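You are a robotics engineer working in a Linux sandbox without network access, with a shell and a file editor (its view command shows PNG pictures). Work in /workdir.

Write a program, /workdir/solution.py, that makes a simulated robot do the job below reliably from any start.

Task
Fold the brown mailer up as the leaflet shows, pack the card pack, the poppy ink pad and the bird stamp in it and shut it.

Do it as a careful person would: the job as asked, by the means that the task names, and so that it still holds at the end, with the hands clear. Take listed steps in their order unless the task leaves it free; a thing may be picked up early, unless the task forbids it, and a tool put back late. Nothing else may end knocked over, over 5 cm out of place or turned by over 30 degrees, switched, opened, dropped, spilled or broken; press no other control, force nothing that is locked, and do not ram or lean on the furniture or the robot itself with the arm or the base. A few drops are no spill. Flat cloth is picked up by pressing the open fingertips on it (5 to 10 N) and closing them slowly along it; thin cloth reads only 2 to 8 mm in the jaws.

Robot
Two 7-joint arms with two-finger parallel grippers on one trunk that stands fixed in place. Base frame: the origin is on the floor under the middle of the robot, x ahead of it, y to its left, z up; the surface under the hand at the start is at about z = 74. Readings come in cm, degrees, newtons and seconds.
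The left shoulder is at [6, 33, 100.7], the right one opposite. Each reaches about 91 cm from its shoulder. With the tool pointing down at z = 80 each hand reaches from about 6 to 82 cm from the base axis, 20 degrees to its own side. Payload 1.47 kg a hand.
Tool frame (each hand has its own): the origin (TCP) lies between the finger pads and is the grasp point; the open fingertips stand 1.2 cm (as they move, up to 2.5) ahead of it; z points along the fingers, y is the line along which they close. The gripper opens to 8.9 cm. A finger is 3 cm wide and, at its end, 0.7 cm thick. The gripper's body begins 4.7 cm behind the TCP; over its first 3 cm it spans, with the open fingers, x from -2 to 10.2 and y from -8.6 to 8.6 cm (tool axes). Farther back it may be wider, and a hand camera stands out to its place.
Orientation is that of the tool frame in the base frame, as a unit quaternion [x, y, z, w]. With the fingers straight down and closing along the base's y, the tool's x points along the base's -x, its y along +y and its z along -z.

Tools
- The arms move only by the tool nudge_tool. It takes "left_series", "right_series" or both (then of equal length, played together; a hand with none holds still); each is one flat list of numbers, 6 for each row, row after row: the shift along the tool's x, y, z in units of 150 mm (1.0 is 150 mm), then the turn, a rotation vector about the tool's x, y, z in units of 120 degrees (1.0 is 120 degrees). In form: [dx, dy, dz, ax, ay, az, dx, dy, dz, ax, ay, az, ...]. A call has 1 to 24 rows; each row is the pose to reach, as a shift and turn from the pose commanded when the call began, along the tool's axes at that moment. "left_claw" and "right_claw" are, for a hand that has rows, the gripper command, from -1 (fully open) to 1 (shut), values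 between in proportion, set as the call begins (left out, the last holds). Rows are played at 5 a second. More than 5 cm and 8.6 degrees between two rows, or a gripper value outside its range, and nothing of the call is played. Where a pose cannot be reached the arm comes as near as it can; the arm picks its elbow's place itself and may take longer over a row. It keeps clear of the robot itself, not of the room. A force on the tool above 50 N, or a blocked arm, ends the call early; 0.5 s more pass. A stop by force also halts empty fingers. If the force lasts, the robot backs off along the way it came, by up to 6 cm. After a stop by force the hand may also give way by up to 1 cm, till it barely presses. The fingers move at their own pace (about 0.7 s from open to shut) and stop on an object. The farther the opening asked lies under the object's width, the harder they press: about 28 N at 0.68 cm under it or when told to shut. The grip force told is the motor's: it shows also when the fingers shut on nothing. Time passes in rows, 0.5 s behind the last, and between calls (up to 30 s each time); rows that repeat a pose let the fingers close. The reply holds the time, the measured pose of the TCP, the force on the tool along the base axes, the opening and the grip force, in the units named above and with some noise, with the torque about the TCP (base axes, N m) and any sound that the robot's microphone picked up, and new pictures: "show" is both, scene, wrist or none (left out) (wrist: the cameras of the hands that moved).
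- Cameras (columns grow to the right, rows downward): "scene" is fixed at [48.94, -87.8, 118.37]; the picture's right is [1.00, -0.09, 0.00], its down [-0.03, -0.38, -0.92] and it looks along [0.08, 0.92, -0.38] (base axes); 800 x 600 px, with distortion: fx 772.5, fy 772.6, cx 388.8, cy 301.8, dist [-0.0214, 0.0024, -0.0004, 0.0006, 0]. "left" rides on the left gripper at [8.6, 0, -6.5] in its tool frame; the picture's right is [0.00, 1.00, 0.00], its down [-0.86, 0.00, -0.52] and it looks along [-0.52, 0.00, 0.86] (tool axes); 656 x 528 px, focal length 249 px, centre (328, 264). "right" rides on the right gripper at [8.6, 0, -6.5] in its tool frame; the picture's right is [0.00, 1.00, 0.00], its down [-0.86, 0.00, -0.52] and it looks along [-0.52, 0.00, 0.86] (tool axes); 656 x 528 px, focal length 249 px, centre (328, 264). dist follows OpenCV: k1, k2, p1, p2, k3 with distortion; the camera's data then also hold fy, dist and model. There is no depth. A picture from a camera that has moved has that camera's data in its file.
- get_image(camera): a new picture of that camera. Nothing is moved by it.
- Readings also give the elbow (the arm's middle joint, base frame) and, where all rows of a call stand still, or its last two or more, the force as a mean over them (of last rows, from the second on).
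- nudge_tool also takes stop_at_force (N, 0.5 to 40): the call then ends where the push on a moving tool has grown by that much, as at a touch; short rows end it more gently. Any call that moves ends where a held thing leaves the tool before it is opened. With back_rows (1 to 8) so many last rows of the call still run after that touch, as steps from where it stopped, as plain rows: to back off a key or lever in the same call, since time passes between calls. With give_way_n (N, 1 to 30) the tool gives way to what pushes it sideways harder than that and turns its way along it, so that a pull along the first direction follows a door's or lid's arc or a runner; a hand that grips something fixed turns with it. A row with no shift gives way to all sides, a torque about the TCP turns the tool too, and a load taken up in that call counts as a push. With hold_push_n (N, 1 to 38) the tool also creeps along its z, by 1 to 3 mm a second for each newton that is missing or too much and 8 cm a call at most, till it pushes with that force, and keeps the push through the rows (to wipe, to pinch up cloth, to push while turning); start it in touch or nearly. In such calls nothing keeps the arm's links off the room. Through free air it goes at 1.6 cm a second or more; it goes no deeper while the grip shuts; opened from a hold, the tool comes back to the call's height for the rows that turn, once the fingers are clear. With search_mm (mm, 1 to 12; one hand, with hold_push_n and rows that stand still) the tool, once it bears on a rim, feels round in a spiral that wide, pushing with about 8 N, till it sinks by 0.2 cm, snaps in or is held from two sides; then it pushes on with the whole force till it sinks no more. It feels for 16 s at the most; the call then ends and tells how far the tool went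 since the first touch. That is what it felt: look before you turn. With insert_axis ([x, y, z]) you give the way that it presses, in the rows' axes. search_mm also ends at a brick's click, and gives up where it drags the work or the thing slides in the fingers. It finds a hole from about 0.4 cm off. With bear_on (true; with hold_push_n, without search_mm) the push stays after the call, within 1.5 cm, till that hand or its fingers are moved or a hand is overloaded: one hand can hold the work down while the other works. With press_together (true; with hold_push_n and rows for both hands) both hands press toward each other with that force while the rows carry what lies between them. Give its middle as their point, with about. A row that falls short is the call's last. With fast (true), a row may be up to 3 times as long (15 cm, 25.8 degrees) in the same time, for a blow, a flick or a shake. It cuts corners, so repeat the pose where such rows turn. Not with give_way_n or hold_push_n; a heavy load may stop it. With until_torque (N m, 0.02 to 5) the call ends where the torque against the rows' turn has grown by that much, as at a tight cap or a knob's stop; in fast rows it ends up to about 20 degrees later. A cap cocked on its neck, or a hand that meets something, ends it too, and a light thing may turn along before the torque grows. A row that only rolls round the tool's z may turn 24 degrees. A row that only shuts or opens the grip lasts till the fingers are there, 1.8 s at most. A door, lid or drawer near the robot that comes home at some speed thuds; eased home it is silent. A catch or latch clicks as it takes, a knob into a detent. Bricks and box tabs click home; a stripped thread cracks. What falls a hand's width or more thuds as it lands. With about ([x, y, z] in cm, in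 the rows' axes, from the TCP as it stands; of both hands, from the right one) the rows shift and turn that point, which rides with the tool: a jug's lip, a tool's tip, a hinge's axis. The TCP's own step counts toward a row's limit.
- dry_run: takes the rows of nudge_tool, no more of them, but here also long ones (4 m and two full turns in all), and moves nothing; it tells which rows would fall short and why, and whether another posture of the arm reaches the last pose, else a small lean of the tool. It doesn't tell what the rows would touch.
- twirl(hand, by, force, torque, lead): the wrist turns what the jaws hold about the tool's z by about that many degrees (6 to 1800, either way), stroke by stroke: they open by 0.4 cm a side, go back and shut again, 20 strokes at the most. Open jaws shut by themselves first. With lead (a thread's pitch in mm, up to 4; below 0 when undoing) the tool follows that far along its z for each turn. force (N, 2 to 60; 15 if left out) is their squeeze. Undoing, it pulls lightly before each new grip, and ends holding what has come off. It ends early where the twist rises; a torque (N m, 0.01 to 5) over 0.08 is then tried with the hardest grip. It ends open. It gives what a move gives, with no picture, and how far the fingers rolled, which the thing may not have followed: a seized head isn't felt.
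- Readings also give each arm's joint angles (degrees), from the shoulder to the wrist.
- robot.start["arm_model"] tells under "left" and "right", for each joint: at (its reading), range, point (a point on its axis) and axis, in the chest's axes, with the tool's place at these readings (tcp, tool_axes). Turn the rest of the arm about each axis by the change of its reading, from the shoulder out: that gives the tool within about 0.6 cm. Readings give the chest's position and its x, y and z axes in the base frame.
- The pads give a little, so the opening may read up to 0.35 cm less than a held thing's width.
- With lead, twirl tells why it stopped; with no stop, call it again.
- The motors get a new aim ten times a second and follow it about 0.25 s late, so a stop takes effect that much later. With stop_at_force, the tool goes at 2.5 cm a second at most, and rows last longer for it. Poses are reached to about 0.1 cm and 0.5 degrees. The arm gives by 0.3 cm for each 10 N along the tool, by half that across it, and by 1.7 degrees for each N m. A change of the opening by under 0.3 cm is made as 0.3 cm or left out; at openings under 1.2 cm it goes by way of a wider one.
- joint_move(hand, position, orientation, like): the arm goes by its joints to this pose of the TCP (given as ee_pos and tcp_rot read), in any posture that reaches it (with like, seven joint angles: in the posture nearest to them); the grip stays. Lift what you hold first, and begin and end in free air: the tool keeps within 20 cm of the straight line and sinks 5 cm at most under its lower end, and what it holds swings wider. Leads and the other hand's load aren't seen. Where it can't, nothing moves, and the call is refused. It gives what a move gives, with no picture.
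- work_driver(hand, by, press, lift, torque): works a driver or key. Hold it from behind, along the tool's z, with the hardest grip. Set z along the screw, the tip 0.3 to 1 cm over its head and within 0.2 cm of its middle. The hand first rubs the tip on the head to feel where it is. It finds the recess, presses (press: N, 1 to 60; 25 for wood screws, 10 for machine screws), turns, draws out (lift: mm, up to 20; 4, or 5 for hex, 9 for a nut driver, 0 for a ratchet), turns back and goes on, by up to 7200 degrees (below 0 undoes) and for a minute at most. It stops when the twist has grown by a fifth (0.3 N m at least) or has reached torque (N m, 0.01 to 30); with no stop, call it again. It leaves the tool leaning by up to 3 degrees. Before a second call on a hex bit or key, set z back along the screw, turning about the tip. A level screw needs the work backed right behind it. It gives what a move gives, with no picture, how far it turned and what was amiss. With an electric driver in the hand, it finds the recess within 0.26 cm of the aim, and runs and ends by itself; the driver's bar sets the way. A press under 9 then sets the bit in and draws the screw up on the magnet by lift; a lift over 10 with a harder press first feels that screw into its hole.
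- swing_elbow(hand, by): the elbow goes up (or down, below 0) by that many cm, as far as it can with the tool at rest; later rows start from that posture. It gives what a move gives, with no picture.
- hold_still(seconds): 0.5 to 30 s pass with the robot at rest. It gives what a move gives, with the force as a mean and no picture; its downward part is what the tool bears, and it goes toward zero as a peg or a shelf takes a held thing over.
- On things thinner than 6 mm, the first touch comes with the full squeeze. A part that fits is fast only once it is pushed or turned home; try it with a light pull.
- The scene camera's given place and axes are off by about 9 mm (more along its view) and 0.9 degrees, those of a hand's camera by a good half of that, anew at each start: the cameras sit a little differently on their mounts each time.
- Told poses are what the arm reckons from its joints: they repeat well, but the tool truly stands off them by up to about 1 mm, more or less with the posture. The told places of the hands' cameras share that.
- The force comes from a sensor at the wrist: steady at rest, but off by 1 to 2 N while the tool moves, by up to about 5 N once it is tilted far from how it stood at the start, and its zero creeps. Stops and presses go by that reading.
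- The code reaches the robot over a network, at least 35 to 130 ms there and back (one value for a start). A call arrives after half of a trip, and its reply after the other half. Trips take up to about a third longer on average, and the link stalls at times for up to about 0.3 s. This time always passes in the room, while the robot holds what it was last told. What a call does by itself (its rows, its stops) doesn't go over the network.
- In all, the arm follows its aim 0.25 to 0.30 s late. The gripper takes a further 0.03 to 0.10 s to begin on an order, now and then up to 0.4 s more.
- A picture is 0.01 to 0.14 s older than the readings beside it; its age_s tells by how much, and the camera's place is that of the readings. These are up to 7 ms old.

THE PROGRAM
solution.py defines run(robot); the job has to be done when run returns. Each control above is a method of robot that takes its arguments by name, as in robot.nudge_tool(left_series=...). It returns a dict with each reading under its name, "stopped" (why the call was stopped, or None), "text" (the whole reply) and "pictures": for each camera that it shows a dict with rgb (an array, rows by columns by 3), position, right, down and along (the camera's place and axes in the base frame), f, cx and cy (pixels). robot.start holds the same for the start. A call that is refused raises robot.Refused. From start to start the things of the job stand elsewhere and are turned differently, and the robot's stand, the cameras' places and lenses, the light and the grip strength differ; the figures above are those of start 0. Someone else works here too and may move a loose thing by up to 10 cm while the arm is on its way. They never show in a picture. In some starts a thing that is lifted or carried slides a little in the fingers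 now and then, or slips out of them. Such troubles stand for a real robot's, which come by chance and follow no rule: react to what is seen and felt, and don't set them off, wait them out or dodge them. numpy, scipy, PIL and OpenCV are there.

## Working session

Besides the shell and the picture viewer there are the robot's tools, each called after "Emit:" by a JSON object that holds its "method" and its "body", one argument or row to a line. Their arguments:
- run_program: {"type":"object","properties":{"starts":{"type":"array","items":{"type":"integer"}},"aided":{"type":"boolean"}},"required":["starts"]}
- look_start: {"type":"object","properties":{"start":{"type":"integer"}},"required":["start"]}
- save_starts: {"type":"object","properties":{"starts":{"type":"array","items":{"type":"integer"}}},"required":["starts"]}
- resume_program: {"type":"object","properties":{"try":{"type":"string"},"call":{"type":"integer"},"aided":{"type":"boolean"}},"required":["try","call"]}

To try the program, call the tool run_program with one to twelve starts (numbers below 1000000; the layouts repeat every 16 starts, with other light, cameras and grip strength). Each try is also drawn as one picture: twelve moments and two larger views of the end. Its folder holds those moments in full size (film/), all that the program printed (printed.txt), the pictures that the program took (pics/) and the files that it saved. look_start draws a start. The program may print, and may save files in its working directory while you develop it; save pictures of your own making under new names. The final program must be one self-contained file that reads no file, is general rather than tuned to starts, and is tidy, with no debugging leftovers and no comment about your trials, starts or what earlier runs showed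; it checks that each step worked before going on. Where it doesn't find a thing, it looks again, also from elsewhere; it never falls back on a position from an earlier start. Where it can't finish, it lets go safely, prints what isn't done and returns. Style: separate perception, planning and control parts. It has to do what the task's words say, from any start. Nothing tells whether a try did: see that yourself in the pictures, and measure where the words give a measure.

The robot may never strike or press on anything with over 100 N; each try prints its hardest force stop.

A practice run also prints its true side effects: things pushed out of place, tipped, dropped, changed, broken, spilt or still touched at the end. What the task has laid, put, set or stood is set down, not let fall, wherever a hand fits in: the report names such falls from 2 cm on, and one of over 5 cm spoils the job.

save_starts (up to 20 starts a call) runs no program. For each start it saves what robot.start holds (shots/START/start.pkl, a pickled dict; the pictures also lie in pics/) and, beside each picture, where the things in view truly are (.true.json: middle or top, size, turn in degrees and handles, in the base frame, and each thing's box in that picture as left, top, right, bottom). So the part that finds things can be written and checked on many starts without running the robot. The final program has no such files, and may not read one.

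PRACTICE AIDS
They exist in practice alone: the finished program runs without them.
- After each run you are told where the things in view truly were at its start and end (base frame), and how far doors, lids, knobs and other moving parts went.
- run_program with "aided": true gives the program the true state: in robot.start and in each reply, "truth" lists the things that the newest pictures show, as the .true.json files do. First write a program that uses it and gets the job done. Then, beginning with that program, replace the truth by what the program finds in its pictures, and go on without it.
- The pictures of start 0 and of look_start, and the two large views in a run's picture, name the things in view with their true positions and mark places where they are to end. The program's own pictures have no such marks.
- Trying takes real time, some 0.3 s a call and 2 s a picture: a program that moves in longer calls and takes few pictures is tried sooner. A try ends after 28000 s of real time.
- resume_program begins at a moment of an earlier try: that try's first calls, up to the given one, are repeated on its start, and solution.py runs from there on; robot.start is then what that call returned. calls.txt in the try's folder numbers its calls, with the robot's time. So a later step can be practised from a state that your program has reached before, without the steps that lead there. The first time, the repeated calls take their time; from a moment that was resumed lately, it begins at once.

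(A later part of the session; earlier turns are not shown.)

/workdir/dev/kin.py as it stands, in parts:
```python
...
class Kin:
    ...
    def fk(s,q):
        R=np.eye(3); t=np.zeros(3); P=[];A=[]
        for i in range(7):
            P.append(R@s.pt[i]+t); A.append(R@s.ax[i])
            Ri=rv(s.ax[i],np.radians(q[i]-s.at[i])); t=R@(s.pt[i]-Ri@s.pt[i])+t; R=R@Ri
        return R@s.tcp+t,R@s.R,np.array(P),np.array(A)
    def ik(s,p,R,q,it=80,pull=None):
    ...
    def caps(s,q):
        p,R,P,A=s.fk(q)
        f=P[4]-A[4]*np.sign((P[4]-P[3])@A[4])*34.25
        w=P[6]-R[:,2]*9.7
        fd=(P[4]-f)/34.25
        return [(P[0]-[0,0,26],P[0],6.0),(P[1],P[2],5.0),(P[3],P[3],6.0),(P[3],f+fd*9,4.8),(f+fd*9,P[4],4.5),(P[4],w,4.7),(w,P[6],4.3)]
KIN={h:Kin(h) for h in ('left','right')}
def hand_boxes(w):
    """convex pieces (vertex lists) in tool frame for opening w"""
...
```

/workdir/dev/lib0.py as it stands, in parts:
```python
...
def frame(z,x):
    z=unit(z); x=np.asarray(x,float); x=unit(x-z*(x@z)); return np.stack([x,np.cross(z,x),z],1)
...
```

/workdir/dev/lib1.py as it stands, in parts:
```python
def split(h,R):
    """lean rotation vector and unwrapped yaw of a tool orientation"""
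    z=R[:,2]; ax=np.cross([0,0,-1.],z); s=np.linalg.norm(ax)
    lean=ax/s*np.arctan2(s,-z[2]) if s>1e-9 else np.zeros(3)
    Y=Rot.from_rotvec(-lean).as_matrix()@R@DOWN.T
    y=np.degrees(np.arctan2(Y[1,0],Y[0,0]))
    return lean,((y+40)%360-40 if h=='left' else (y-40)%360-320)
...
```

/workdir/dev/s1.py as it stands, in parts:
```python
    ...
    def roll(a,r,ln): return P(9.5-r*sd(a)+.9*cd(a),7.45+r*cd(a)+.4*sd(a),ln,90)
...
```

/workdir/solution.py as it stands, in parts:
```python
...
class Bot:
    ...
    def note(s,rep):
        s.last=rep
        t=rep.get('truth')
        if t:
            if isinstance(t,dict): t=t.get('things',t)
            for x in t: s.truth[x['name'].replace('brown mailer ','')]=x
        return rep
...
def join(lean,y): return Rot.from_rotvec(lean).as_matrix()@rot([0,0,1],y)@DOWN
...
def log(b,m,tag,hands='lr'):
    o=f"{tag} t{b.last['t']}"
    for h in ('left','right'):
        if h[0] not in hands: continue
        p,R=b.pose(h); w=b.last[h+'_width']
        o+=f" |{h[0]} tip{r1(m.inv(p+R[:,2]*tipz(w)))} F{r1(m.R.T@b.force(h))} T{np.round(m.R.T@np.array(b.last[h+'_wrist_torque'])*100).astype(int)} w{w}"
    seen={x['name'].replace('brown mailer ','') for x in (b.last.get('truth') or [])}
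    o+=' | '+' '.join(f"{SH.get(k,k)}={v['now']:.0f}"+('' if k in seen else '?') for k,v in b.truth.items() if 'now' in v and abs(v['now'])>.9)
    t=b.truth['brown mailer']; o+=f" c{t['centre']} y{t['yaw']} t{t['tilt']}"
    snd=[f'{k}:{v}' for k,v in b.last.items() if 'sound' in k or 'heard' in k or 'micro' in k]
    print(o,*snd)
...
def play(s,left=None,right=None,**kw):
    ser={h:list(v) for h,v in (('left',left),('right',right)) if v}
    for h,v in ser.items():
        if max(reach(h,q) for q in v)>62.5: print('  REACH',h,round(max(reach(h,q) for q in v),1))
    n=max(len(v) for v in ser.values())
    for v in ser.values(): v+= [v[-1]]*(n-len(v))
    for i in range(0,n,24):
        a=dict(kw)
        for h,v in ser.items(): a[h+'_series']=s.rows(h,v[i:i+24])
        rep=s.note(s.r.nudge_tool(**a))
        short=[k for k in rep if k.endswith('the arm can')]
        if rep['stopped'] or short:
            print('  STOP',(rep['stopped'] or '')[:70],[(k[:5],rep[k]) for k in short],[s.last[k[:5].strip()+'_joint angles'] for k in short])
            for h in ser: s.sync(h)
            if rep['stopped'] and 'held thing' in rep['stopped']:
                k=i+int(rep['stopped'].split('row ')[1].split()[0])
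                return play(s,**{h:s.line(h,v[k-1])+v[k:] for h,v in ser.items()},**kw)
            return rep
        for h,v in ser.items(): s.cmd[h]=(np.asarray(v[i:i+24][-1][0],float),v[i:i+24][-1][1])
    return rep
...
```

View /workdir/v/o13.png

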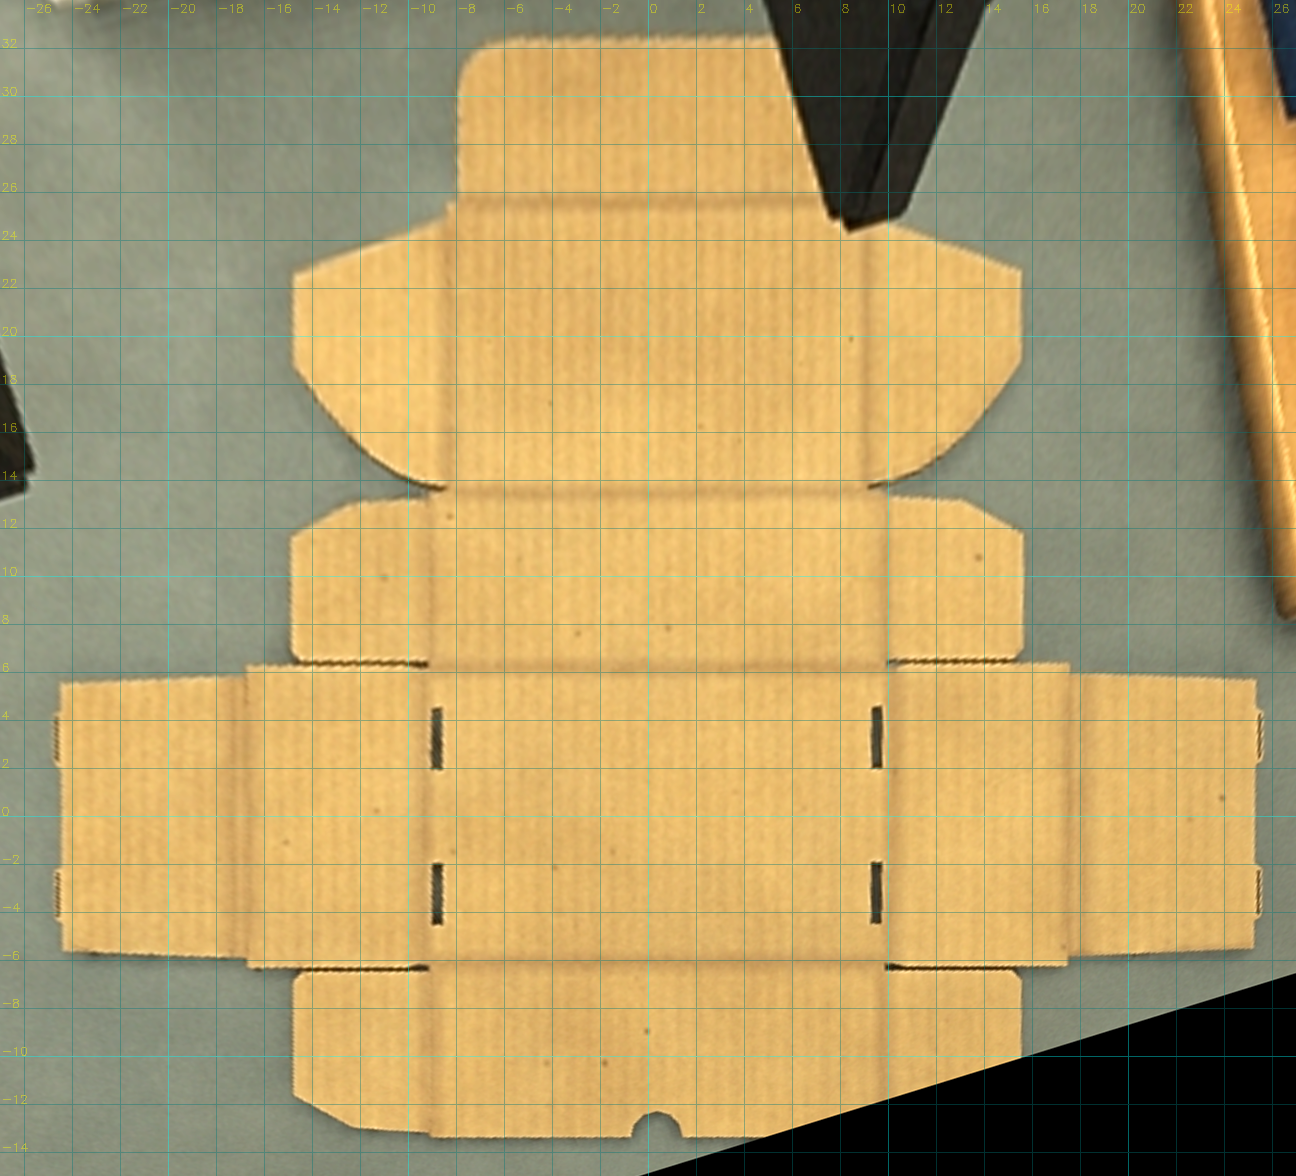

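```bash
mkdir -p /workdir/src; cd /workdir
cat > src/a_geo.py <<'E'
import cv2
import numpy as np
from scipy.spatial.transform import Rotation


# ======================================================================
# Geometry
# ======================================================================

HANDS = ("left", "right")
SIDE = {"left": -1, "right": 1}
OTHER = {"left": "right", "right": "left"}
UP = np.array([0.0, 0.0, 1.0])
TOOL_DOWN = np.diag([-1.0, 1.0, -1.0])


def sin(degrees):
    return np.sin(np.radians(degrees))


def cos(degrees):
    return np.cos(np.radians(degrees))


def unit(vector):
    vector = np.asarray(vector, float)
    return vector / np.linalg.norm(vector)


def turn_about(axis, degrees):
    return Rotation.from_rotvec(unit(axis) * np.radians(degrees)).as_matrix()


def angle_between(first, second):
    return np.degrees(Rotation.from_matrix(first.T @ second).magnitude())


def tip_ahead(opening):
    """How far the fingertips stand ahead of the TCP at this opening."""
    return 5.5 * np.sqrt(1 - ((opening / 2 - 0.9) / 5.5) ** 2) - 2.99


class Pose:
    """Place and axes of a tool in the base frame."""

    def __init__(self, place, axes):
        self.place = np.asarray(place, float)
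        self.axes = axes

    def shifted(self, shift):
        return Pose(self.place + np.asarray(shift, float), self.axes)

    def raised(self, height):
        return self.shifted(UP * height)

    def backed(self, distance):
        return self.shifted(-distance * self.axes[:, 2])

    def turned(self, pivot, axis, degrees):
        turn = turn_about(axis, degrees)
        return Pose(pivot + turn @ (self.place - pivot), turn @ self.axes)

    def pushing(self, force):
        """The aim that makes the yielding arm push with this force from here."""
        force = np.asarray(force, float)
        along = (force @ self.axes[:, 2]) * self.axes[:, 2]
        return self.shifted(0.045 * along + 0.09 * (force - along))

    def tip(self, opening=0.0):
        return self.place + tip_ahead(opening) * self.axes[:, 2]


class Frame:
    """Axes on the table top. For the mailer: origin under the middle of its
    floor, X to the right, Y toward the lid."""

    def __init__(self, x, y, yaw, z):
        self.origin = np.array([x, y, z], float)
        self.yaw = yaw
        self.axes = turn_about(UP, yaw)

    def point(self, *local):
        return self.origin + self.vector(*local)

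    def vector(self, *local):
        return self.axes @ np.array(local, float)

    def local(self, point):
        return (np.asarray(point) - self.origin) @ self.axes

    def hand(self, hand, tip, lean=(0, 0), spin=0, opening=0.0):
        """The pose that puts the middle of the fingertips at a local point.

        lean: degrees by which the wrist leans toward local X and Y.
        spin: 0 has the hand's camera toward -Y, 90 toward the other arm.
        """
        tilt = Rotation.from_rotvec(np.radians([-lean[1], lean[0], 0])).as_matrix()
        axes = self.axes @ tilt @ turn_about(UP, 90 - SIDE[hand] * spin) @ TOOL_DOWN
        return Pose(self.point(*tip) - tip_ahead(opening) * axes[:, 2], axes)

    def touch(self, hand, spot, lean=(0, 0), spin=0, opening=0.0):
        """Like hand, but the height is that of the fingers' lowest corner."""
        pose = self.hand(hand, spot, lean, spin, opening)
        return pose.raised(1.5 * abs(pose.axes[2, 0]) + (opening / 2 + 0.7) * abs(pose.axes[2, 1]))


# ======================================================================
# The mailer
# ======================================================================

CARD = 0.3
HALF_LENGTH = 9.83
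HALF_DEPTH = 6.15
EAR_HINGE = 9.49
WING_HINGE = 8.62
WALL = 7.25
LID_HINGE = 13.48
TUCK_HINGE = 25.38


def mirrored(half):
    return half + [(-x, y) for x, y in reversed(half)]


def panel_table():
    """name: (parent, point on the hinge, hinge axis, outline in the flat blank)."""
    panels = {
        "floor": (None, None, None, mirrored([(HALF_LENGTH, -HALF_DEPTH), (HALF_LENGTH, HALF_DEPTH)])),
        "front wall": ("floor", (0, -HALF_DEPTH), (-1, 0), mirrored(
            [(0.4, -12.35), (0.85, -12.7), (1.05, -13.35), (EAR_HINGE, -13.35), (EAR_HINGE, -HALF_DEPTH)])),
        "back wall": ("floor", (0, HALF_DEPTH), (1, 0), mirrored([(EAR_HINGE, HALF_DEPTH), (EAR_HINGE, LID_HINGE)])),
        "lid": ("back wall", (0, LID_HINGE), (1, 0), mirrored([(WING_HINGE, LID_HINGE), (WING_HINGE, TUCK_HINGE)])),
        "tuck flap": ("lid", (0, TUCK_HINGE), (1, 0), mirrored(
            [(8.3, TUCK_HINGE), (8.3, 30.4), (8.05, 31.35), (7.35, 32.05), (6.4, 32.3)])),
    }
    ear = [(EAR_HINGE, 6.45), (14.8, 6.45), (15.15, 6.9), (15.15, 11.65), (12.7, 13.0), (EAR_HINGE, 13.2)]
    right = {
        "front ear": ("front wall", EAR_HINGE, [(x, -y) for x, y in reversed(ear)]),
        "back ear": ("back wall", EAR_HINGE, ear),
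        "lid wing": ("lid", WING_HINGE, [(WING_HINGE, 13.7), (9.6, 13.8), (10.8, 14.2), (12, 15), (13.3, 16.3),
                                         (14.4, 17.8), (15.15, 19), (15.15, 22.6), (WING_HINGE, 25.05)]),
        "outer wall": ("floor", HALF_LENGTH, [(HALF_LENGTH, -6.25), (17.14, -6.25), (17.14, 6.25), (HALF_LENGTH, 6.25)]),
        "wall top": ("outer wall", 17.14, [(17.14, -5.9), (17.82, -5.9), (17.82, 5.9), (17.14, 5.9)]),
        "inner wall": ("wall top", 17.82, [(17.82, -5.9), (24.9, -5.55), (24.9, 5.55), (17.82, 5.9)]),
    }
    for hand, side in SIDE.items():
        for name, (parent, hinge, outline) in right.items():
            parent = f"{hand} {parent}" if parent in right else parent
            panels[f"{hand} {name}"] = (parent, (side * hinge, 0), (0, -side),
                                        [(side * x, y) for x, y in outline[::side]])
    return panels


PANELS = panel_table()


def fold(angles):
    """name: (turn, shift) that takes a point of the flat blank to its folded place."""
    placed = {}
    for name, (parent, hinge, axis, _) in PANELS.items():
        if parent is None:
            placed[name] = (np.eye(3), np.zeros(3))
            continue
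        turn = turn_about((*axis, 0), angles.get(name, 0.0))
        pivot = np.array([*hinge, CARD / 2])
        outer, shift = placed[parent]
        placed[name] = (outer @ turn, outer @ (pivot - turn @ pivot) + shift)
    return placed
E
cat > src/b_ctl.py <<'E'


# ======================================================================
# Control
# ======================================================================

class Trouble(Exception):
    """A step did not go as planned."""


def lean_and_heading(hand, axes):
    """Splits a tool's orientation into a lean from upright and a heading that
    runs on without a jump over the wrist's range."""
    across = np.cross(-UP, axes[:, 2])
    size = np.linalg.norm(across)
    lean = across / size * np.arctan2(size, -axes[2, 2]) if size > 1e-9 else np.zeros(3)
    level = Rotation.from_rotvec(-lean).as_matrix() @ axes @ TOOL_DOWN.T
    heading = -SIDE[hand] * np.degrees(np.arctan2(level[1, 0], level[0, 0]))
    return lean, -SIDE[hand] * ((heading + 50) % 360 - 50)


def rows_through(hand, start, poses, step, swing=8.0):
    """Rows from start through the poses, no longer than step cm and swing degrees."""
    rows = []
    for goal in poses:
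        lean0, heading0 = lean_and_heading(hand, start.axes)
        lean1, heading1 = lean_and_heading(hand, goal.axes)
        turn = np.hypot(np.degrees(np.linalg.norm(lean1 - lean0)), heading1 - heading0)
        count = max(1, int(np.ceil(max(np.linalg.norm(goal.place - start.place) / step, turn / swing))))
        while True:
            leg = [Pose(start.place + (goal.place - start.place) * share,
                        Rotation.from_rotvec(lean0 + (lean1 - lean0) * share).as_matrix()
                        @ turn_about(UP, heading0 + (heading1 - heading0) * share) @ TOOL_DOWN)
                   for share in np.linspace(0, 1, count + 1)]
            if max(angle_between(a.axes, b.axes) for a, b in zip(leg, leg[1:])) <= swing + 0.3:
                break
            count += 1
        rows += leg[1:]
        start = goal
    return rows


class Arms:
    """Moves the two hands through poses given in the base frame."""

    def __init__(self, robot):
        self.robot = robot
        self.reply = robot.start
        self.aim = {hand: self.pose(hand) for hand in HANDS}

    def pose(self, hand):
        return Pose(self.reply[f"{hand}_ee_pos"], Rotation.from_quat(self.reply[f"{hand}_tcp_rot"]).as_matrix())

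    def force(self, hand):
        return np.array(self.reply[f"{hand}_ft_force"], float)

    def opening(self, hand):
        return self.reply[f"{hand}_width"]

    def picture(self, camera):
        return self.call("get_image", camera=camera)["pictures"][camera]

    def call(self, name, **arguments):
        try:
            reply = getattr(self.robot, name)(**arguments)
        except self.robot.Refused as refusal:
            raise Trouble(f"the robot refused {name}: {refusal}") from refusal
        self.reply = {**self.reply, **reply}
        return reply

    def wait(self, seconds):
        self.call("hold_still", seconds=seconds)

    def move(self, paths, step=4.5, openings=None, **options):
        """Takes each hand in paths through its poses. True if a force stop that
        was asked for ended the move; any other early end raises Trouble."""
        rows = {hand: rows_through(hand, self.aim[hand], poses, step) for hand, poses in paths.items()}
        for hand, opening in (openings or {}).items():
            options[f"{hand}_claw"] = float(np.clip(1 - 2 * opening / 8.9, -1, 1))
        while any(rows.values()):
            count = min(24, max(len(left_over) for left_over in rows.values()))
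            batch = {hand: (left_over + [(left_over or [self.aim[hand]])[-1]] * count)[:count]
                     for hand, left_over in rows.items()}
            series = {f"{hand}_series": self.series(hand, poses) for hand, poses in batch.items()}
            reply = self.call("nudge_tool", **series, **options)
            short = [f"{key}: {reply[key]}" for key in reply if key.endswith("the arm can")]
            stopped = reply["stopped"] or ""
            if not stopped and not short:
                self.aim.update({hand: poses[-1] for hand, poses in batch.items()})
                rows = {hand: left_over[count:] for hand, left_over in rows.items()}
                continue
            self.aim.update({hand: self.pose(hand) for hand in rows})
            if "as much as was asked" in stopped:
                return True
            if "held thing" not in stopped:
                raise Trouble(stopped or short[0])
            done = int(stopped.split("row ")[1].split()[0])
            rows = {hand: rows_through(hand, self.aim[hand], [batch[hand][done - 1]], step) + left_over[done:]
                    for hand, left_over in rows.items()}
        return False

    def series(self, hand, poses):
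        start = self.aim[hand]
        numbers = []
        for pose in poses:
            numbers += list(start.axes.T @ (pose.place - start.place) / 15)
            numbers += list(np.degrees(Rotation.from_matrix(start.axes.T @ pose.axes).as_rotvec()) / 120)
        return [float(number) for number in numbers]

    def go(self, hand, *poses, opening=None, **options):
        return self.move({hand: poses}, openings=None if opening is None else {hand: opening}, **options)

    def grip(self, hand, opening, rows=3):
        self.go(hand, *[self.aim[hand]] * rows, opening=opening)
        return self.opening(hand)

    def take_posture(self, hand, joints):
        """Puts the elbow back near this posture while the tool keeps its pose."""
        pose = self.aim[hand]
        self.call("joint_move", hand=hand, position=[float(v) for v in pose.place], like=[float(v) for v in joints],
                  orientation=[float(v) for v in Rotation.from_matrix(pose.axes).as_quat()])
        self.aim[hand] = self.pose(hand)
E
grep -rh "stopped:" runs/*/log.txt runs/*/printed.txt | cut -c1-170 | sed 's/row [0-9]*/row N/' | sort | uniq -c | sort -rn | head
```

```text
      3   stopped: stopped in row N (left hand): the held thing left the tool; the commanded pose is now the measured one
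      2   stopped: stopped in row N (left hand): the force on the tool changed by as much as was asked; the commanded pose now li
      1   stopped: stopped in row N (right hand): the force on the tool passed its limit at 53 N (the readings are from after the
      1   stopped: stopped in row N (right hand): the force on the tool changed by as much as was asked; the commanded pose now lies on the row's line, as far along as the tool g
      1   stopped: stopped in row N (left hand): the force on the tool changed by as much as was asked; the commanded pose now lies on the row's line, as far along as the tool go
```

```bash
cd /workdir; cat > dev/dbg.py <<'E'


# ---------------- dev only ----------------
import builtins, pickle
def print(*a,**k):
    if globals().get('MOCK'): return builtins.print(*a,**k)
    with open('log.txt','a') as f: builtins.print(*a,file=f,**k)
def r1(v): return '['+' '.join(f'{x:.1f}' for x in v)+']'
def r0(v): return '['+' '.join(f'{x:.0f}' for x in v)+']'
SH={'front wall':'F','back wall':'B','left front ear':'lfe','right front ear':'rfe','left back ear':'lbe','right back ear':'rbe','left outer wall':'lo','left wall top':'lt','left inner wall':'li','right outer wall':'ro','right wall top':'rt','right inner wall':'ri','lid':'lid','left lid wing':'lw','right lid wing':'rw','tuck flap':'tk'}
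TRUTH={}; SEEN=set(); OLD={}; EXTRA=[]
def note_truth(rep):
    t=rep.get('truth')
    if t:
        SEEN.clear()
        for x in t: n=x['name'].replace('brown mailer ',''); TRUTH[n]=x; SEEN.add(n)
_call=Arms.call
def _dbg_call(s,name,**a):
    rep=_call(s,name,**a); note_truth(rep); s.calls=getattr(s,'calls',0)+1
    for k,v in rep.items():
        if any(x in k for x in ('sound','heard','micro')): EXTRA.append(f'{k}:{v}@{rep.get("t")}')
    return rep
Arms.call=_dbg_call
def true_frame():
    m=TRUTH['brown mailer']; return Frame(m['centre'][0],m['centre'][1],m['yaw'],74.0)
def log(arms,tag,hands='lr',m=None):
    if 'brown mailer' not in TRUTH and m is None: return print(tag,arms.reply['t'])
    m=m or true_frame(); o=f"{tag} #{getattr(arms,'calls',0)} t{arms.reply['t']:.0f}"
    for h in HANDS:
        if h[0] not in hands: continue
        w=arms.opening(h); o+=f" |{h[0]}{r1(m.local(arms.pose(h).tip(w)))} F{r1(arms.force(h)@m.axes)}"+(f' w{w}' if w>.1 else '')
    if 'brown mailer' in TRUTH:
        cur={SH.get(k,k):round(v['now']) for k,v in TRUTH.items() if 'now' in v}
        t=TRUTH['brown mailer']; cur['c']=(*t['centre'],t['yaw'],t['tilt'])
        ch={k:v for k,v in cur.items() if v!=OLD.get(k,0) and (k=='c' or abs(v-OLD.get(k,0))>1)}
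        OLD.update(ch); o+=' | '+' '.join(f'{k}={v}' for k,v in ch.items()).replace(', ',',')
    print(o,*EXTRA); EXTRA.clear()
def keep(arms,name,*cams):
    if globals().get('MOCK'): return
    for c in cams or ('scene',): cv2.imwrite(f'k_{name}_{c}.png',arms.picture(c)['rgb'][...,::-1])
def guarded(f):
    def run(robot):
        arms=Arms(robot); note_truth(robot.start)
        try: f(arms)
        except Trouble as e:
            print('TROUBLE',str(e)[:200],r0(arms.reply['left_joint angles']),r0(arms.reply['right_joint angles'])); log(arms,'ABORT'); keep(arms,'z')
    return run
E
cat > dev/mock.py <<'E'
"""kinematic mock: python3 dev/mock.py [x y yaw] runs solution.py and prints the worst margins per log() section"""
import sys; sys.path.insert(0,'/workdir/dev'); sys.path.insert(0,'/workdir')
from kin import *
from scipy.spatial import ConvexHull
import cv2
def track(K,q,p,R):
    for it in range(12):
        pp,RR,P,A=K.fk(q)
        e=np.r_[p-pp,25*Rot.from_matrix(R@RR.T).as_rotvec()]; n=np.linalg.norm(e)
        if n<.02: break
        J=np.vstack([np.cross(A,pp-P).T,25*A.T])
        q=q+np.degrees(J.T@np.linalg.solve(J@J.T+np.eye(6)*.3,e*min(1,2.5/n)))
    return q,n
def margins(K,q):
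    pp,RR,P,A=K.fk(q); J=np.vstack([np.cross(A,pp-P).T,25*A.T])
    m=np.minimum(q-K.rng[:,0],K.rng[:,1]-q); return m.min(),int(m.argmin())+1,np.linalg.svd(J)[1][-1]
def segd(a,b,c,d):
    t=np.linspace(0,1,12)[:,None]; P=a+(b-a)*t; Q=c+(d-c)*t; return np.linalg.norm(P[:,None]-Q[None],axis=2).min()
_H={}
def hulls(w):
    k=round(w,1)
    if k not in _H:
        B=hand_boxes(w); B.append(np.array([[4.3*np.cos(a),4.3*np.sin(a),z] for a in np.arange(8)*np.pi/4 for z in (-15,-28)]))
        pts=[]
        for v in B:
            h=ConvexHull(v); e={tuple(sorted((s[i],s[(i+1)%3]))) for s in h.simplices for i in range(3)}
            pts+=[v[i]+(v[j]-v[i])*t for i,j in e for t in (0,.33,.66,1)]
        _H[k]=([ConvexHull(v).equations for v in B],np.unique(np.round(pts,2),axis=0),B)
    return _H[k]
PART=['fing','fing2','knuck']*2+['body','box','cam','brack','wrist']
def dist_pts(p,R,w,pts):
    L=(pts-p)@R; d=np.array([(L@E[:,:3].T+E[:,3]).max(1).min() for E in hulls(w)[0]]); return d
def hand_hand(a,b):
    d=dist_pts(*a,hulls(b[2])[1]@b[1].T+b[0]); return d.min()
def card_pts(S,m,angles,res=.5):
    out={}
    for n,(T,t) in S['fold'](angles).items():
        poly=np.array(S['PANELS'][n][3],np.float32); lo,hi=poly.min(0),poly.max(0)
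        g=[(x,y) for x in np.arange(lo[0],hi[0],res) for y in np.arange(lo[1],hi[1],res) if cv2.pointPolygonTest(poly,(float(x),float(y)),False)>0]
        g+=[a+(b-a)*k for a,b in zip(poly,np.roll(poly,1,0)) for k in np.linspace(0,1,int(np.linalg.norm(b-a)/.3)+2)]
        g=np.c_[np.array(g),np.full(len(g),.15)]; out[n]=(g@T.T+t)@m.axes.T+m.origin
    return out
def clear(S,m,angles,pose,w,lim=1.5):
    o=[]
    for n,pts in card_pts(S,m,angles).items():
        d=dist_pts(pose.place,pose.axes,w,pts)-.15
        if d.min()<lim: o.append(f"{S['SH'].get(n,n)}:"+'/'.join(f'{PART[i]}{d[i]:.1f}' for i in np.argsort(d)[:2] if d[i]<lim))
    z=(hulls(w)[1]@pose.axes.T+pose.place)[:,2].min()-74
    return ' '.join(o)+f' z{z:.1f}'
def draw(S,m,angles,hands,az=-60,el=20,sc=11,size=420,ctr=(0,3,9)):
    f=-np.array([np.cos(np.radians(el))*np.cos(np.radians(az)),np.cos(np.radians(el))*np.sin(np.radians(az)),np.sin(np.radians(el))]); r=np.cross(f,[0,0,1]); r/=np.linalg.norm(r); u=np.cross(r,f)
    zb=np.full((size,size),1e9); im=np.full((size,size,3),235,np.uint8); F=[]
    for n,(T,t) in S['fold'](angles).items():
        poly=np.array(S['PANELS'][n][3]); F.append((np.c_[poly,np.full(len(poly),.15)]@T.T+t,(90,160,220),1))
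    for (pose,w),col in zip(hands,((200,120,90),(110,190,110),(150,150,150),(150,150,150))):
        for v in hulls(w)[2]:
            V=m.local(v@pose.axes.T+pose.place); F+=[(V[s],col,0) for s in ConvexHull(v).simplices]
    yy,xx=np.mgrid[:size,:size]
    for V,col,edge in F:
        V=V-ctr; P=np.c_[size/2+sc*V@r,size/2-sc*V@u,V@f]; n=np.cross(V-V.mean(0),np.roll(V,1,0)-V.mean(0)).sum(0); n/=np.linalg.norm(n)+1e-9
        k=np.linalg.lstsq(np.c_[P[:,:2],np.ones(len(P))],P[:,2],rcond=None)[0]; M=np.zeros((size,size),np.uint8); pp=[np.round(P[:,:2]).astype(np.int32)]; cv2.fillPoly(M,pp,1)
        if edge: cv2.polylines(M,pp,True,2)
        d=np.clip(k[0]*xx+k[1]*yy+k[2],P[:,2].min(),P[:,2].max()); ok=(M>0)&(d<zb); zb[ok]=d[ok]; im[ok]=np.array(col)*(.55+.45*abs(n@unit3(np.array([.3,-.5,.8])))); im[ok&(M==2)]=0
    return im
def unit3(v): return v/np.linalg.norm(v)
class Mock:
    class Refused(Exception): pass
    def __init__(s,box,start=15):
        st=pickle.load(open(f'/workdir/shots/{start}/start.pkl','rb')); s.q={h:np.array(st[h+'_joint angles'],float) for h in KIN}; s.w={h:8.9 for h in KIN}; s.t=0; s.box=list(box); s.reset()
        s.cmd={h:KIN[h].fk(s.q[h])[:2] for h in KIN}; s.start=s.rep()
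    def reset(s): s.worst={h:[999,0,99,0] for h in KIN}; s.hh=s.aa=99; s.moved=set()
    def rep(s):
        r={'t':s.t,'stopped':None,'text':'','pictures':{},'truth':[{'name':'brown mailer','centre':[s.box[0],s.box[1],74.1],'yaw':s.box[2],'tilt':0}]}
        for h in KIN:
            p,R=s.cmd[h]; r.update({h+'_ee_pos':list(p),h+'_tcp_rot':list(Rot.from_matrix(R).as_quat()),h+'_ft_force':[0,0,0],h+'_wrist_torque':[0,0,0],h+'_width':round(s.w[h],1),h+'_joint angles':list(s.q[h])})
        return r
    def check(s):
        s.hh=min(s.hh,hand_hand(*[(*s.cmd[h],s.w[h]) for h in KIN]))
        A,B=(KIN[h].caps(s.q[h]) for h in KIN); s.aa=min(s.aa,min(segd(a[0],a[1],b[0],b[1])-a[2]-b[2] for a in A[2:] for b in B[2:]))
    def nudge_tool(s,**a):
        c0=dict(s.cmd); ser={h:np.reshape(a[h+'_series'],(-1,6)) for h in KIN if a.get(h+'_series')}
        for h in ser:
            if h+'_claw' in a: s.w[h]=(1-a[h+'_claw'])*4.45
        n=len(next(iter(ser.values())))
        for i in range(n):
            for h,v in ser.items():
                p=c0[h][0]+c0[h][1]@v[i,:3]*15; R=c0[h][1]@Rot.from_rotvec(np.radians(v[i,3:]*120)).as_matrix(); q0=s.q[h]
                s.q[h],e=track(KIN[h],q0,p,R); s.cmd[h]=(p,R); m,j,sv=margins(KIN[h],s.q[h]); W=s.worst[h]; s.moved.add(h)
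                if m<W[0]: W[0],W[1]=m,j
                W[2]=min(W[2],sv if e<.1 else -e); W[3]=max(W[3],abs(s.q[h]-q0).max())
            s.check()
        s.t+=n*.2+.6; return s.rep()
    def hold_still(s,seconds): s.t+=seconds; return s.rep()
    def get_image(s,camera): r=s.rep(); r['pictures']={camera:None}; return r
    def joint_move(s,hand,position,orientation,like):
        R=Rot.from_quat(orientation).as_matrix(); q,ok=KIN[hand].ik(np.array(position),R,like,pull=like); s.q[hand]=q; s.cmd[hand]=(np.array(position),R); s.t+=1.5
        if not ok: print('JM FAIL')
        return s.rep()
def load(path='/workdir/solution.py'):
    S={'MOCK':True}; exec(compile(open(path).read(),path,'exec'),S); return S
if __name__=='__main__':
    S=load(); box=[float(v) for v in sys.argv[1:4]] or [49,23.3,-90]; M=Mock(box)
    def log(arms,tag,*a,**k):
        print(f"{tag:10s} t{M.t:.0f}",*[f"|{h[0]} lim{W[0]:.0f}(J{W[1]}) sv{W[2]:.1f} dq{W[3]:.0f} {S['r0'](M.q[h])}" for h,W in M.worst.items() if h in M.moved],f'hh{M.hh:.0f} aa{M.aa:.0f}'); M.reset()
    S['log']=log; S['run'](M)
E
cat > mk.sh <<'E'
#!/bin/bash
cd /workdir; cat src/a_geo.py src/b_ctl.py dev/dbg.py "$@" > solution.py; python3 -m py_compile solution.py
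E
./mk.sh; cat > /tmp/c.py <<'E'
import sys; sys.path.insert(0,'/workdir/dev')
from mock import *
S=load(); globals().update({k:v for k,v in S.items() if k[0]!='_' and k not in('print',)})
m=Frame(49,23.3,-90,74)
for tip,lean,spin in [((-3,-1.5),(-35,-35),0),((-3,-1.5),(-35,-35),90),((-3,-1.5),(-35,-35),45),((-5,-2),(-55,-25),90),((-5,-2),(-60,-30),90),((-5,-2.5),(-65,-25),90),((-5,-2.5),(-65,-15),90),((-6,-2.5),(-70,-15),90),((-6,-2.5),(-70,0),90),((-5,-2.5),(-50,-50),90)]:
    p=m.touch('left',(*tip,.3),lean,spin)
    print(tip,lean,spin,[clear(S,m,{'back wall':a,'lid':5},p,0,.5).split('floor')[-1][18:] for a in (125,132,140)])
E
python3 /tmp/c.py
```

```text
(-3, -1.5) (-35, -35) 0 ['F:cam0.3 lid:box0.4 lw:box0.4 z0.3', 'F:cam0.3 lid:body-1.1/box-0.6 tk:body-1.3 lw:box-1.2/body-0.9 z0.3', 'F:cam0.3 lid:body-3.1/knuck-0.7 tk:body-2.6/knuck-0.0 lw:body-3.2/box0.1 z0.3']
(-3, -1.5) (-35, -35) 90 ['id:body-0.4 tk:body0.1 lw:body-0.3 z0.3', 'id:body-1.8/cam-0.6 tk:cam-0.7/body-0.4 lw:body-2.0/knuck-0.6 z0.3', 'id:body-2.7/knuck-1.1 tk:body-1.1/cam-0.6 lw:body-3.6/knuck-0.6 z0.3']
(-3, -1.5) (-35, -35) 45 ['id:body-0.1 lw:body-0.2 z0.3', 'id:body-1.5/knuck-0.2 tk:body-0.3 lw:body-1.6/box0.1 z0.3', 'id:body-3.1/knuck-1.1 tk:body-1.9/wrist0.4 lw:body-3.4/box-1.2 z0.3']
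(-5, -2) (-55, -25) 90 ['id:cam0.0 tk:cam-0.1 lw:body-0.6/knuck0.4 z0.3', 'id:cam-1.3/brack-0.4 tk:cam-1.4/brack-0.6 lw:body-2.0/cam-0.5 z0.3', 'id:fing2-0.1/cam0.3 lw:body-3.2/knuck-1.1 z0.3']
(-5, -2) (-60, -30) 90 ['w:body0.4 z0.3', 'id:cam-0.9/brack0.2 tk:cam-1.1 lw:body-1.0/cam-0.6 z0.3', 'id:cam-0.4/fing20.3 tk:cam-0.3 lw:body-2.4/knuck-0.8 z0.3']
(-5, -2.5) (-65, -25) 90 ['fe:body0.5 lw:body0.3 lo:box0.4 z0.3', 'id:cam-0.6 tk:cam-0.3 lfe:body0.5 lw:body-0.9/cam-0.8 lo:box0.4 z0.3', 'id:cam0.2 tk:cam0.4 lfe:body0.5 lw:body-1.9/knuck-0.6 lo:box0.4 z0.3']
(-5, -2.5) (-65, -15) 90 ['id:cam-0.4 tk:cam0.5 lw:cam-1.0/body-0.5 z0.3', 'id:cam-0.2 tk:cam0.2 lw:body-1.3/cam-0.8 z0.3', 'id:fing20.3 lbe:body-0.2 lw:body-2.0/knuck-0.8 z0.3']
(-6, -2.5) (-70, -15) 90 ['w:cam-0.7/brack0.4 lo:box0.2 lt:box0.1 li:box0.3 z0.3', 'w:cam-0.8/brack-0.1 lo:box0.2 lt:box0.1 li:box0.3 z0.3', 'be:body0.1 lw:body-0.7/fing2-0.3 lo:box0.2 lt:box0.1 li:box0.3 z0.3']
(-6, -2.5) (-70, 0) 90 ['be:body-0.4 lw:cam-0.6/brack-0.1 lo:box0.4 lt:box0.4 z0.3', 'be:body-0.9/knuck-0.1 lw:body0.4 lo:box0.4 lt:box0.4 z0.3', ':fing20.4 lbe:body-1.2/knuck-0.6 lw:body-0.5/fing20.2 lo:box0.4 lt:box0.4 z0.3']
(-5, -2.5) (-50, -50) 90 ['F:body-0.4/fing20.0 lfe:body-0.5/fing20.4 z-0.5', 'F:body-0.4/fing20.0 lfe:body-0.5/fing20.4 z-0.5', 'F:body-0.4/fing20.0 tk:cam-0.1 lfe:body-0.5/fing20.4 lw:body-0.4 z-0.5']
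```

```bash
cd /workdir; cat > dev/s2.py <<'E'

EDGE=40.0
def mix(t,ts,vs):
    vs=np.array(vs,float); return np.interp(t,ts,vs) if vs.ndim==1 else np.array([np.interp(t,ts,c) for c in vs.T])
def down(n): return (0,0,-n)
def drag0(a):
    m=true_frame(); T=lambda Y,Z: m.touch('left',(0,Y,Z),spin=60)
    a.move({'left':[T(4,8),T(4,1)],'right':[m.hand('right',(32,5,20),(20,0),90)]},openings={'left':0,'right':0})
    a.go('left',T(4,-.4)); a.go('left',T(-3,-.4),step=.6); a.go('left',T(-3,4)); log(a,'drag','l')
def behind_lid(m,ang,X=9.5,r=14.5):
    gap=1.5*abs(cos(ang))+.7*sin(ang)+.15
    lean=mix(ang,[20,60,90,140],[(75,-3),(74,12),(66,20),(52,12)])
    return m.hand('right',(X,HALF_DEPTH+r*cos(ang)+gap*sin(ang),.15+r*sin(ang)-gap*cos(ang)),lean,90)
def hold_outer(m,Z=.3): return m.touch('left',(-13,-2.5,Z),(-52,0),90)
def back_wall(a):
    m=true_frame(); ye=EDGE-m.origin[0]
    S=lambda Z: m.touch('left',(-3,ye-3.2,Z),spin=90)
    U=lambda X,Z=2.8: m.hand('right',(X,19.8,Z),(75,-3),90)
    a.move({'left':[S(5),S(1)],'right':[U(20,10),U(19,4)]})
    a.go('left',S(-.8),step=.4); log(a,'seesaw'); keep(a,'a','scene','right')
    a.go('right',U(18),U(10.5),step=2); log(a,'under')
    H=lambda Z: m.touch('left',(-1,-1,Z),(-20,-20),90)
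    a.go('left',S(1.5),step=.6); a.go('left',S(5),H(7),H(3)); a.go('left',H(.3).pushing(down(24)),step=1); log(a,'hold')
    m=true_frame()
    for a0,a1 in ((20,55),(55,98),(98,55)):
        a.go('right',*[behind_lid(m,x) for x in np.linspace(a0,a1,8)]); log(a,f'a{a1}')
    a.go('left',H(.3),H(4),hold_outer(m,5),hold_outer(m,1)); a.go('left',hold_outer(m).pushing(down(22)),step=1); log(a,'hold2')
    m=true_frame()
    for a0,a1 in ((55,110),(110,143)):
        a.go('right',*[behind_lid(m,x) for x in np.linspace(a0,a1,8)]); log(a,f'a{a1}')
    keep(a,'b'); a.wait(10); log(a,'held')
    a.go('right',*[behind_lid(m,x) for x in np.linspace(143,62,10)]); a.go('right',a.aim['right'].backed(12)); log(a,'free')
def front_wall(a):
    m=true_frame(); X=-4; lean=(20,-40); spin=0
    R=m.hand('right',(0,0,0),lean,spin).axes; z=R[:,2]@m.axes; n=-R[:,0]@m.axes
    def arc(ang,out=0):
        E=np.array([X,-6.15-7.25*cos(ang),.15+7.25*sin(ang)]); N=np.array([0,-sin(ang),-cos(ang)])
        C=E+1.8*z if ang<50 else np.array([X,-6.15-5.5*cos(ang),.15+5.5*sin(ang)])
        C[0]=X
        return m.hand('right',C+.15*N-1.5*n-[0,out,0],lean,spin).pushing(m.vector(*(-N*3.5*min(1,ang/15))))
    a.go('right',m.hand('right',(24,-6,14),(45,-10),40),arc(0,2.7).raised(7),arc(0,2.7)); log(a,'pre')
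    for a0,a1 in ((0,56),(56,142)):
        a.go('right',*[arc(x) for x in np.linspace(a0,a1,12)]); log(a,f'a{a1}')
    a.wait(10); log(a,'held')
    a.go('right',*[arc(x) for x in np.linspace(138,60,8)]); log(a,'back')
    a.move({'left':[hold_outer(m),hold_outer(m).backed(8),m.hand('left',(-20,-4,16),(-30,0),180)],'right':[a.aim['right'].backed(5),m.hand('right',(22,-12,12),(40,-10),0)]}); log(a,'free')
E
cat > dev/r.py <<'E'
@guarded
def run(a):
    drag0(a); back_wall(a); front_wall(a)
E
./mk.sh dev/s2.py dev/r.py; python3 dev/mock.py 48.6 23.3 -90
cat > /tmp/c.py <<'E'
import sys; sys.path.insert(0,'/workdir/dev')
from mock import *
S=load(); globals().update({k:v for k,v in S.items() if k[0]!='_' and k not in('print',)})
m=Frame(49,23.3,-90,74)
for ang in (20,55,98,120,140):
    A={'back wall':ang-4,'lid':6}
    print(ang,'R',clear(S,m,A,behind_lid(m,ang),0),'|H',clear(S,m,A,m.touch('left',(-1,-1,.3),(-20,-20),90),0),'|O',clear(S,m,A,hold_outer(m),0))
E
python3 /tmp/c.py
```

```text
drag       t8 |l lim35(J7) sv1.3 dq23 [89 21 -74 140 33 39 -130] |r lim38(J7) sv6.0 dq5 [74 13 -60 111 36 61 -91] hh13 aa26
seesaw     t12 |l lim23(J4) sv4.2 dq14 [105 18 -84 158 43 26 -108] |r lim40(J7) sv8.2 dq14 [28 65 -25 75 108 82 -135] hh18 aa29
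under      t13 |r lim39(J7) sv8.0 dq3 [33 71 -22 65 112 74 -131] hh21 aa31
hold       t18 |l lim-1(J7) sv1.1 dq15 [132 -24 -119 145 92 -4 -176] hh10 aa31
a55        t20 |r lim46(J2) sv7.5 dq3 [35 61 -24 70 103 82 -117] hh14 aa31
a98        t22 |r lim57(J2) sv8.3 dq4 [46 43 -28 91 91 81 -111] hh8 aa26
a55        t25 |r lim57(J2) sv8.3 dq4 [35 61 -24 70 103 82 -117] hh8 aa26
hold2      t28 |l lim15(J7) sv2.1 dq17 [117 -37 -145 123 28 57 -141] hh12 aa33
a110       t30 |r lim57(J2) sv8.3 dq5 [51 37 -30 99 89 76 -112] hh21 aa45
a143       t32 |r lim60(J7) sv10.8 dq3 [63 29 -31 114 88 60 -115] hh20 aa43
held       t42 hh99 aa99
free       t46 |r lim58(J7) sv8.6 dq6 [28 54 -29 77 96 95 -117] hh20 aa43
pre        t51 |r lim-62(J7) sv2.7 dq18 [96 66 -18 71 132 -32 -230] hh8 aa25
a56        t54 |r lim-67(J7) sv4.4 dq4 [85 59 -12 68 132 -35 -242] hh6 aa24
a142       t57 |r lim-77(J7) sv3.4 dq1 [74 66 -6 55 132 -35 -252] hh6 aa22
held       t67 hh99 aa99
back       t69 |r lim-77(J7) sv3.5 dq2 [85 59 -12 68 132 -35 -243] hh6 aa22
free       t72 |l lim23(J3) sv10.7 dq8 [121 -2 -152 125 26 72 -42] |r lim-66(J7) sv1.8 dq19 [65 -8 -19 149 87 17 -215] hh7 aa23
20 R lid:fing0.3/fing0.3 rw:fing2-0.9/knuck-0.7 z1.5 |H floor:fing-0.0/fing0.2 z0.3 |O lo:fing0.1/fing0.1 z0.3
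55 R lid:fing0.3/fing0.4 rw:fing2-1.0/knuck-0.7 z9.2 |H floor:fing-0.0/fing0.2 z0.3 |O lo:fing0.1/fing0.1 z0.3
98 R lid:fing0.4/fing0.7 rw:fing2-0.6/fing-0.2 z13.2 |H floor:fing-0.0/fing0.2 z0.3 |O lo:fing0.1/fing0.1 z0.3
120 R lid:fing0.9/fing1.0 rw:fing-0.1/fing0.2 z12.1 |H floor:fing-0.0/fing0.2 lid:body-1.4/knuck-0.2 tk:wrist-1.8/body-1.2 lw:body-0.7/wrist0.3 z0.3 |O lw:cam-1.0/brack0.1 lo:fing0.1/fing0.1 z0.3
140 R lid:fing1.1/fing1.2 rw:fing0.0/fing0.3 z9.5 |H floor:fing-0.0/fing0.2 B:fing20.7/knuck1.4 lid:body-3.2/box-1.1 tk:body-2.0/wrist0.3 lw:box-1.0/body-0.9 z0.3 |O lo:fing0.1/fing0.1 z0.3
```

```bash
cd /workdir; python3 - <<'E'
s=open('dev/s2.py').read()
s=s.replace("(-1,-1,Z),(-20,-20),90","(-1,-1.3,Z),(-20,0),90").replace("((20,55),(55,98),(98,55))","((20,55),(55,96),(96,52))").replace("(-13,-2.5,Z),(-52,0),90","(-13.3,-2.5,Z),(-58,0),100")
s=s.replace("X=-4; lean=(20,-40); spin=0","X=-4.5; lean=(25,-38); spin=180").replace("n=-R[:,0]@m.axes","n=R[:,0]@m.axes").replace("m.hand('right',(24,-6,14),(45,-10),40)","m.hand('right',(24,-6,14),(45,-10),130)").replace("m.hand('right',(22,-12,12),(40,-10),0)","m.hand('right',(22,-12,12),(45,0),120)")
open('dev/s2.py','w').write(s)
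E
./mk.sh dev/s2.py dev/r.py; python3 dev/mock.py 48.6 23.3 -90
cat > /tmp/c.py <<'E'
import sys; sys.path.insert(0,'/workdir/dev')
from mock import *
S=load(); globals().update({k:v for k,v in S.items() if k[0]!='_' and k not in('print',)})
m=Frame(49,23.3,-90,74)
for ang in (96,110,120,130,140):
    A={'back wall':ang-4,'lid':6}
    print(ang,'|H',clear(S,m,A,m.touch('left',(-1,-1.3,.3),(-20,0),90),0),'|O',clear(S,m,A,hold_outer(m),0))
print(clear(S,m,{'front wall':140},hold_outer(m),0))
E
python3 /tmp/c.py
```

```text
drag       t8 |l lim35(J7) sv1.3 dq23 [89 21 -74 140 33 39 -130] |r lim38(J7) sv6.0 dq5 [74 13 -60 111 36 61 -91] hh13 aa26
seesaw     t12 |l lim23(J4) sv4.2 dq14 [105 18 -84 158 43 26 -108] |r lim40(J7) sv8.2 dq14 [28 65 -25 75 108 82 -135] hh18 aa29
under      t13 |r lim39(J7) sv8.0 dq3 [33 71 -22 65 112 74 -131] hh21 aa31
hold       t18 |l lim23(J4) sv4.1 dq21 [127 -26 -126 141 -1 24 -91] hh13 aa31
a55        t20 |r lim46(J2) sv7.5 dq3 [35 61 -24 70 103 82 -117] hh11 aa30
a96        t22 |r lim57(J2) sv8.3 dq4 [45 44 -28 90 91 82 -111] hh4 aa26
a52        t24 |r lim56(J2) sv8.2 dq4 [34 62 -24 69 104 81 -118] hh4 aa26
hold2      t28 |l lim40(J4) sv6.2 dq10 [98 -54 -128 121 9 57 -118] hh12 aa30
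a110       t30 |r lim57(J2) sv8.3 dq5 [51 37 -30 99 89 76 -112] hh22 aa47
a143       t32 |r lim60(J7) sv10.8 dq3 [63 29 -31 114 88 60 -115] hh18 aa44
held       t42 hh99 aa99
free       t46 |r lim58(J7) sv8.6 dq6 [28 54 -29 77 96 95 -117] hh18 aa44
pre        t50 |r lim6(J5) sv3.0 dq16 [106 67 -39 75 169 -20 -74] hh9 aa26
a56        t53 |r lim7(J5) sv6.1 dq4 [95 60 -33 72 166 -23 -83] hh6 aa27
a142       t56 |r lim9(J5) sv5.0 dq1 [81 64 -26 60 164 -23 -90] hh5 aa24
held       t66 hh99 aa99
back       t68 |r lim10(J5) sv5.1 dq2 [94 59 -33 71 165 -23 -84] hh5 aa25
free       t71 |l lim49(J3) sv8.1 dq7 [96 -2 -126 125 25 72 -41] |r lim10(J5) sv1.7 dq26 [3 -5 33 147 82 38 -92] hh7 aa27
96 |H floor:fing0.0/fing0.0 lid:body0.8/wrist1.0 tk:wrist0.8 lw:body1.2/knuck1.4 z0.3 |O lo:fing0.0/fing0.1 lt:fing1.3/fing21.4 z0.3
110 |H floor:fing0.0/fing0.0 B:body0.3/knuck1.3 lid:body-2.5/wrist-1.7 tk:wrist-4.0/body-0.3 lw:body-1.5/wrist-1.4 z0.3 |O lw:cam0.2 lo:fing0.0/fing0.1 lt:fing1.3/fing21.4 z0.3
120 |H floor:fing0.0/fing0.0 B:body-0.1/knuck0.3 lid:body-3.5/cam-1.6 tk:body-1.4/wrist-1.3 lw:body-1.6/box-1.0 z0.3 |O lw:cam-0.3 lo:fing0.0/fing0.1 lt:fing1.3/fing21.4 z0.3
130 |H floor:fing0.0/fing0.0 B:fing2-0.6/knuck-0.2 lid:body-3.1/knuck-1.0 tk:body-0.3/wrist1.3 lw:body-1.0/box-0.9 z0.3 |O lw:cam1.5 lo:fing0.0/fing0.1 lt:fing1.3/fing21.4 z0.3
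140 |H floor:fing0.0/fing0.0 B:fing2-0.7/knuck0.1 lid:body-2.0/knuck-1.1 lw:body0.2/box0.3 z0.3 |O lo:fing0.0/fing0.1 lt:fing1.3/fing21.4 z0.3
lfe:fing-0.6/fing-0.6 lo:fing0.0/fing0.1 lt:fing1.3/fing21.4 z0.3
```

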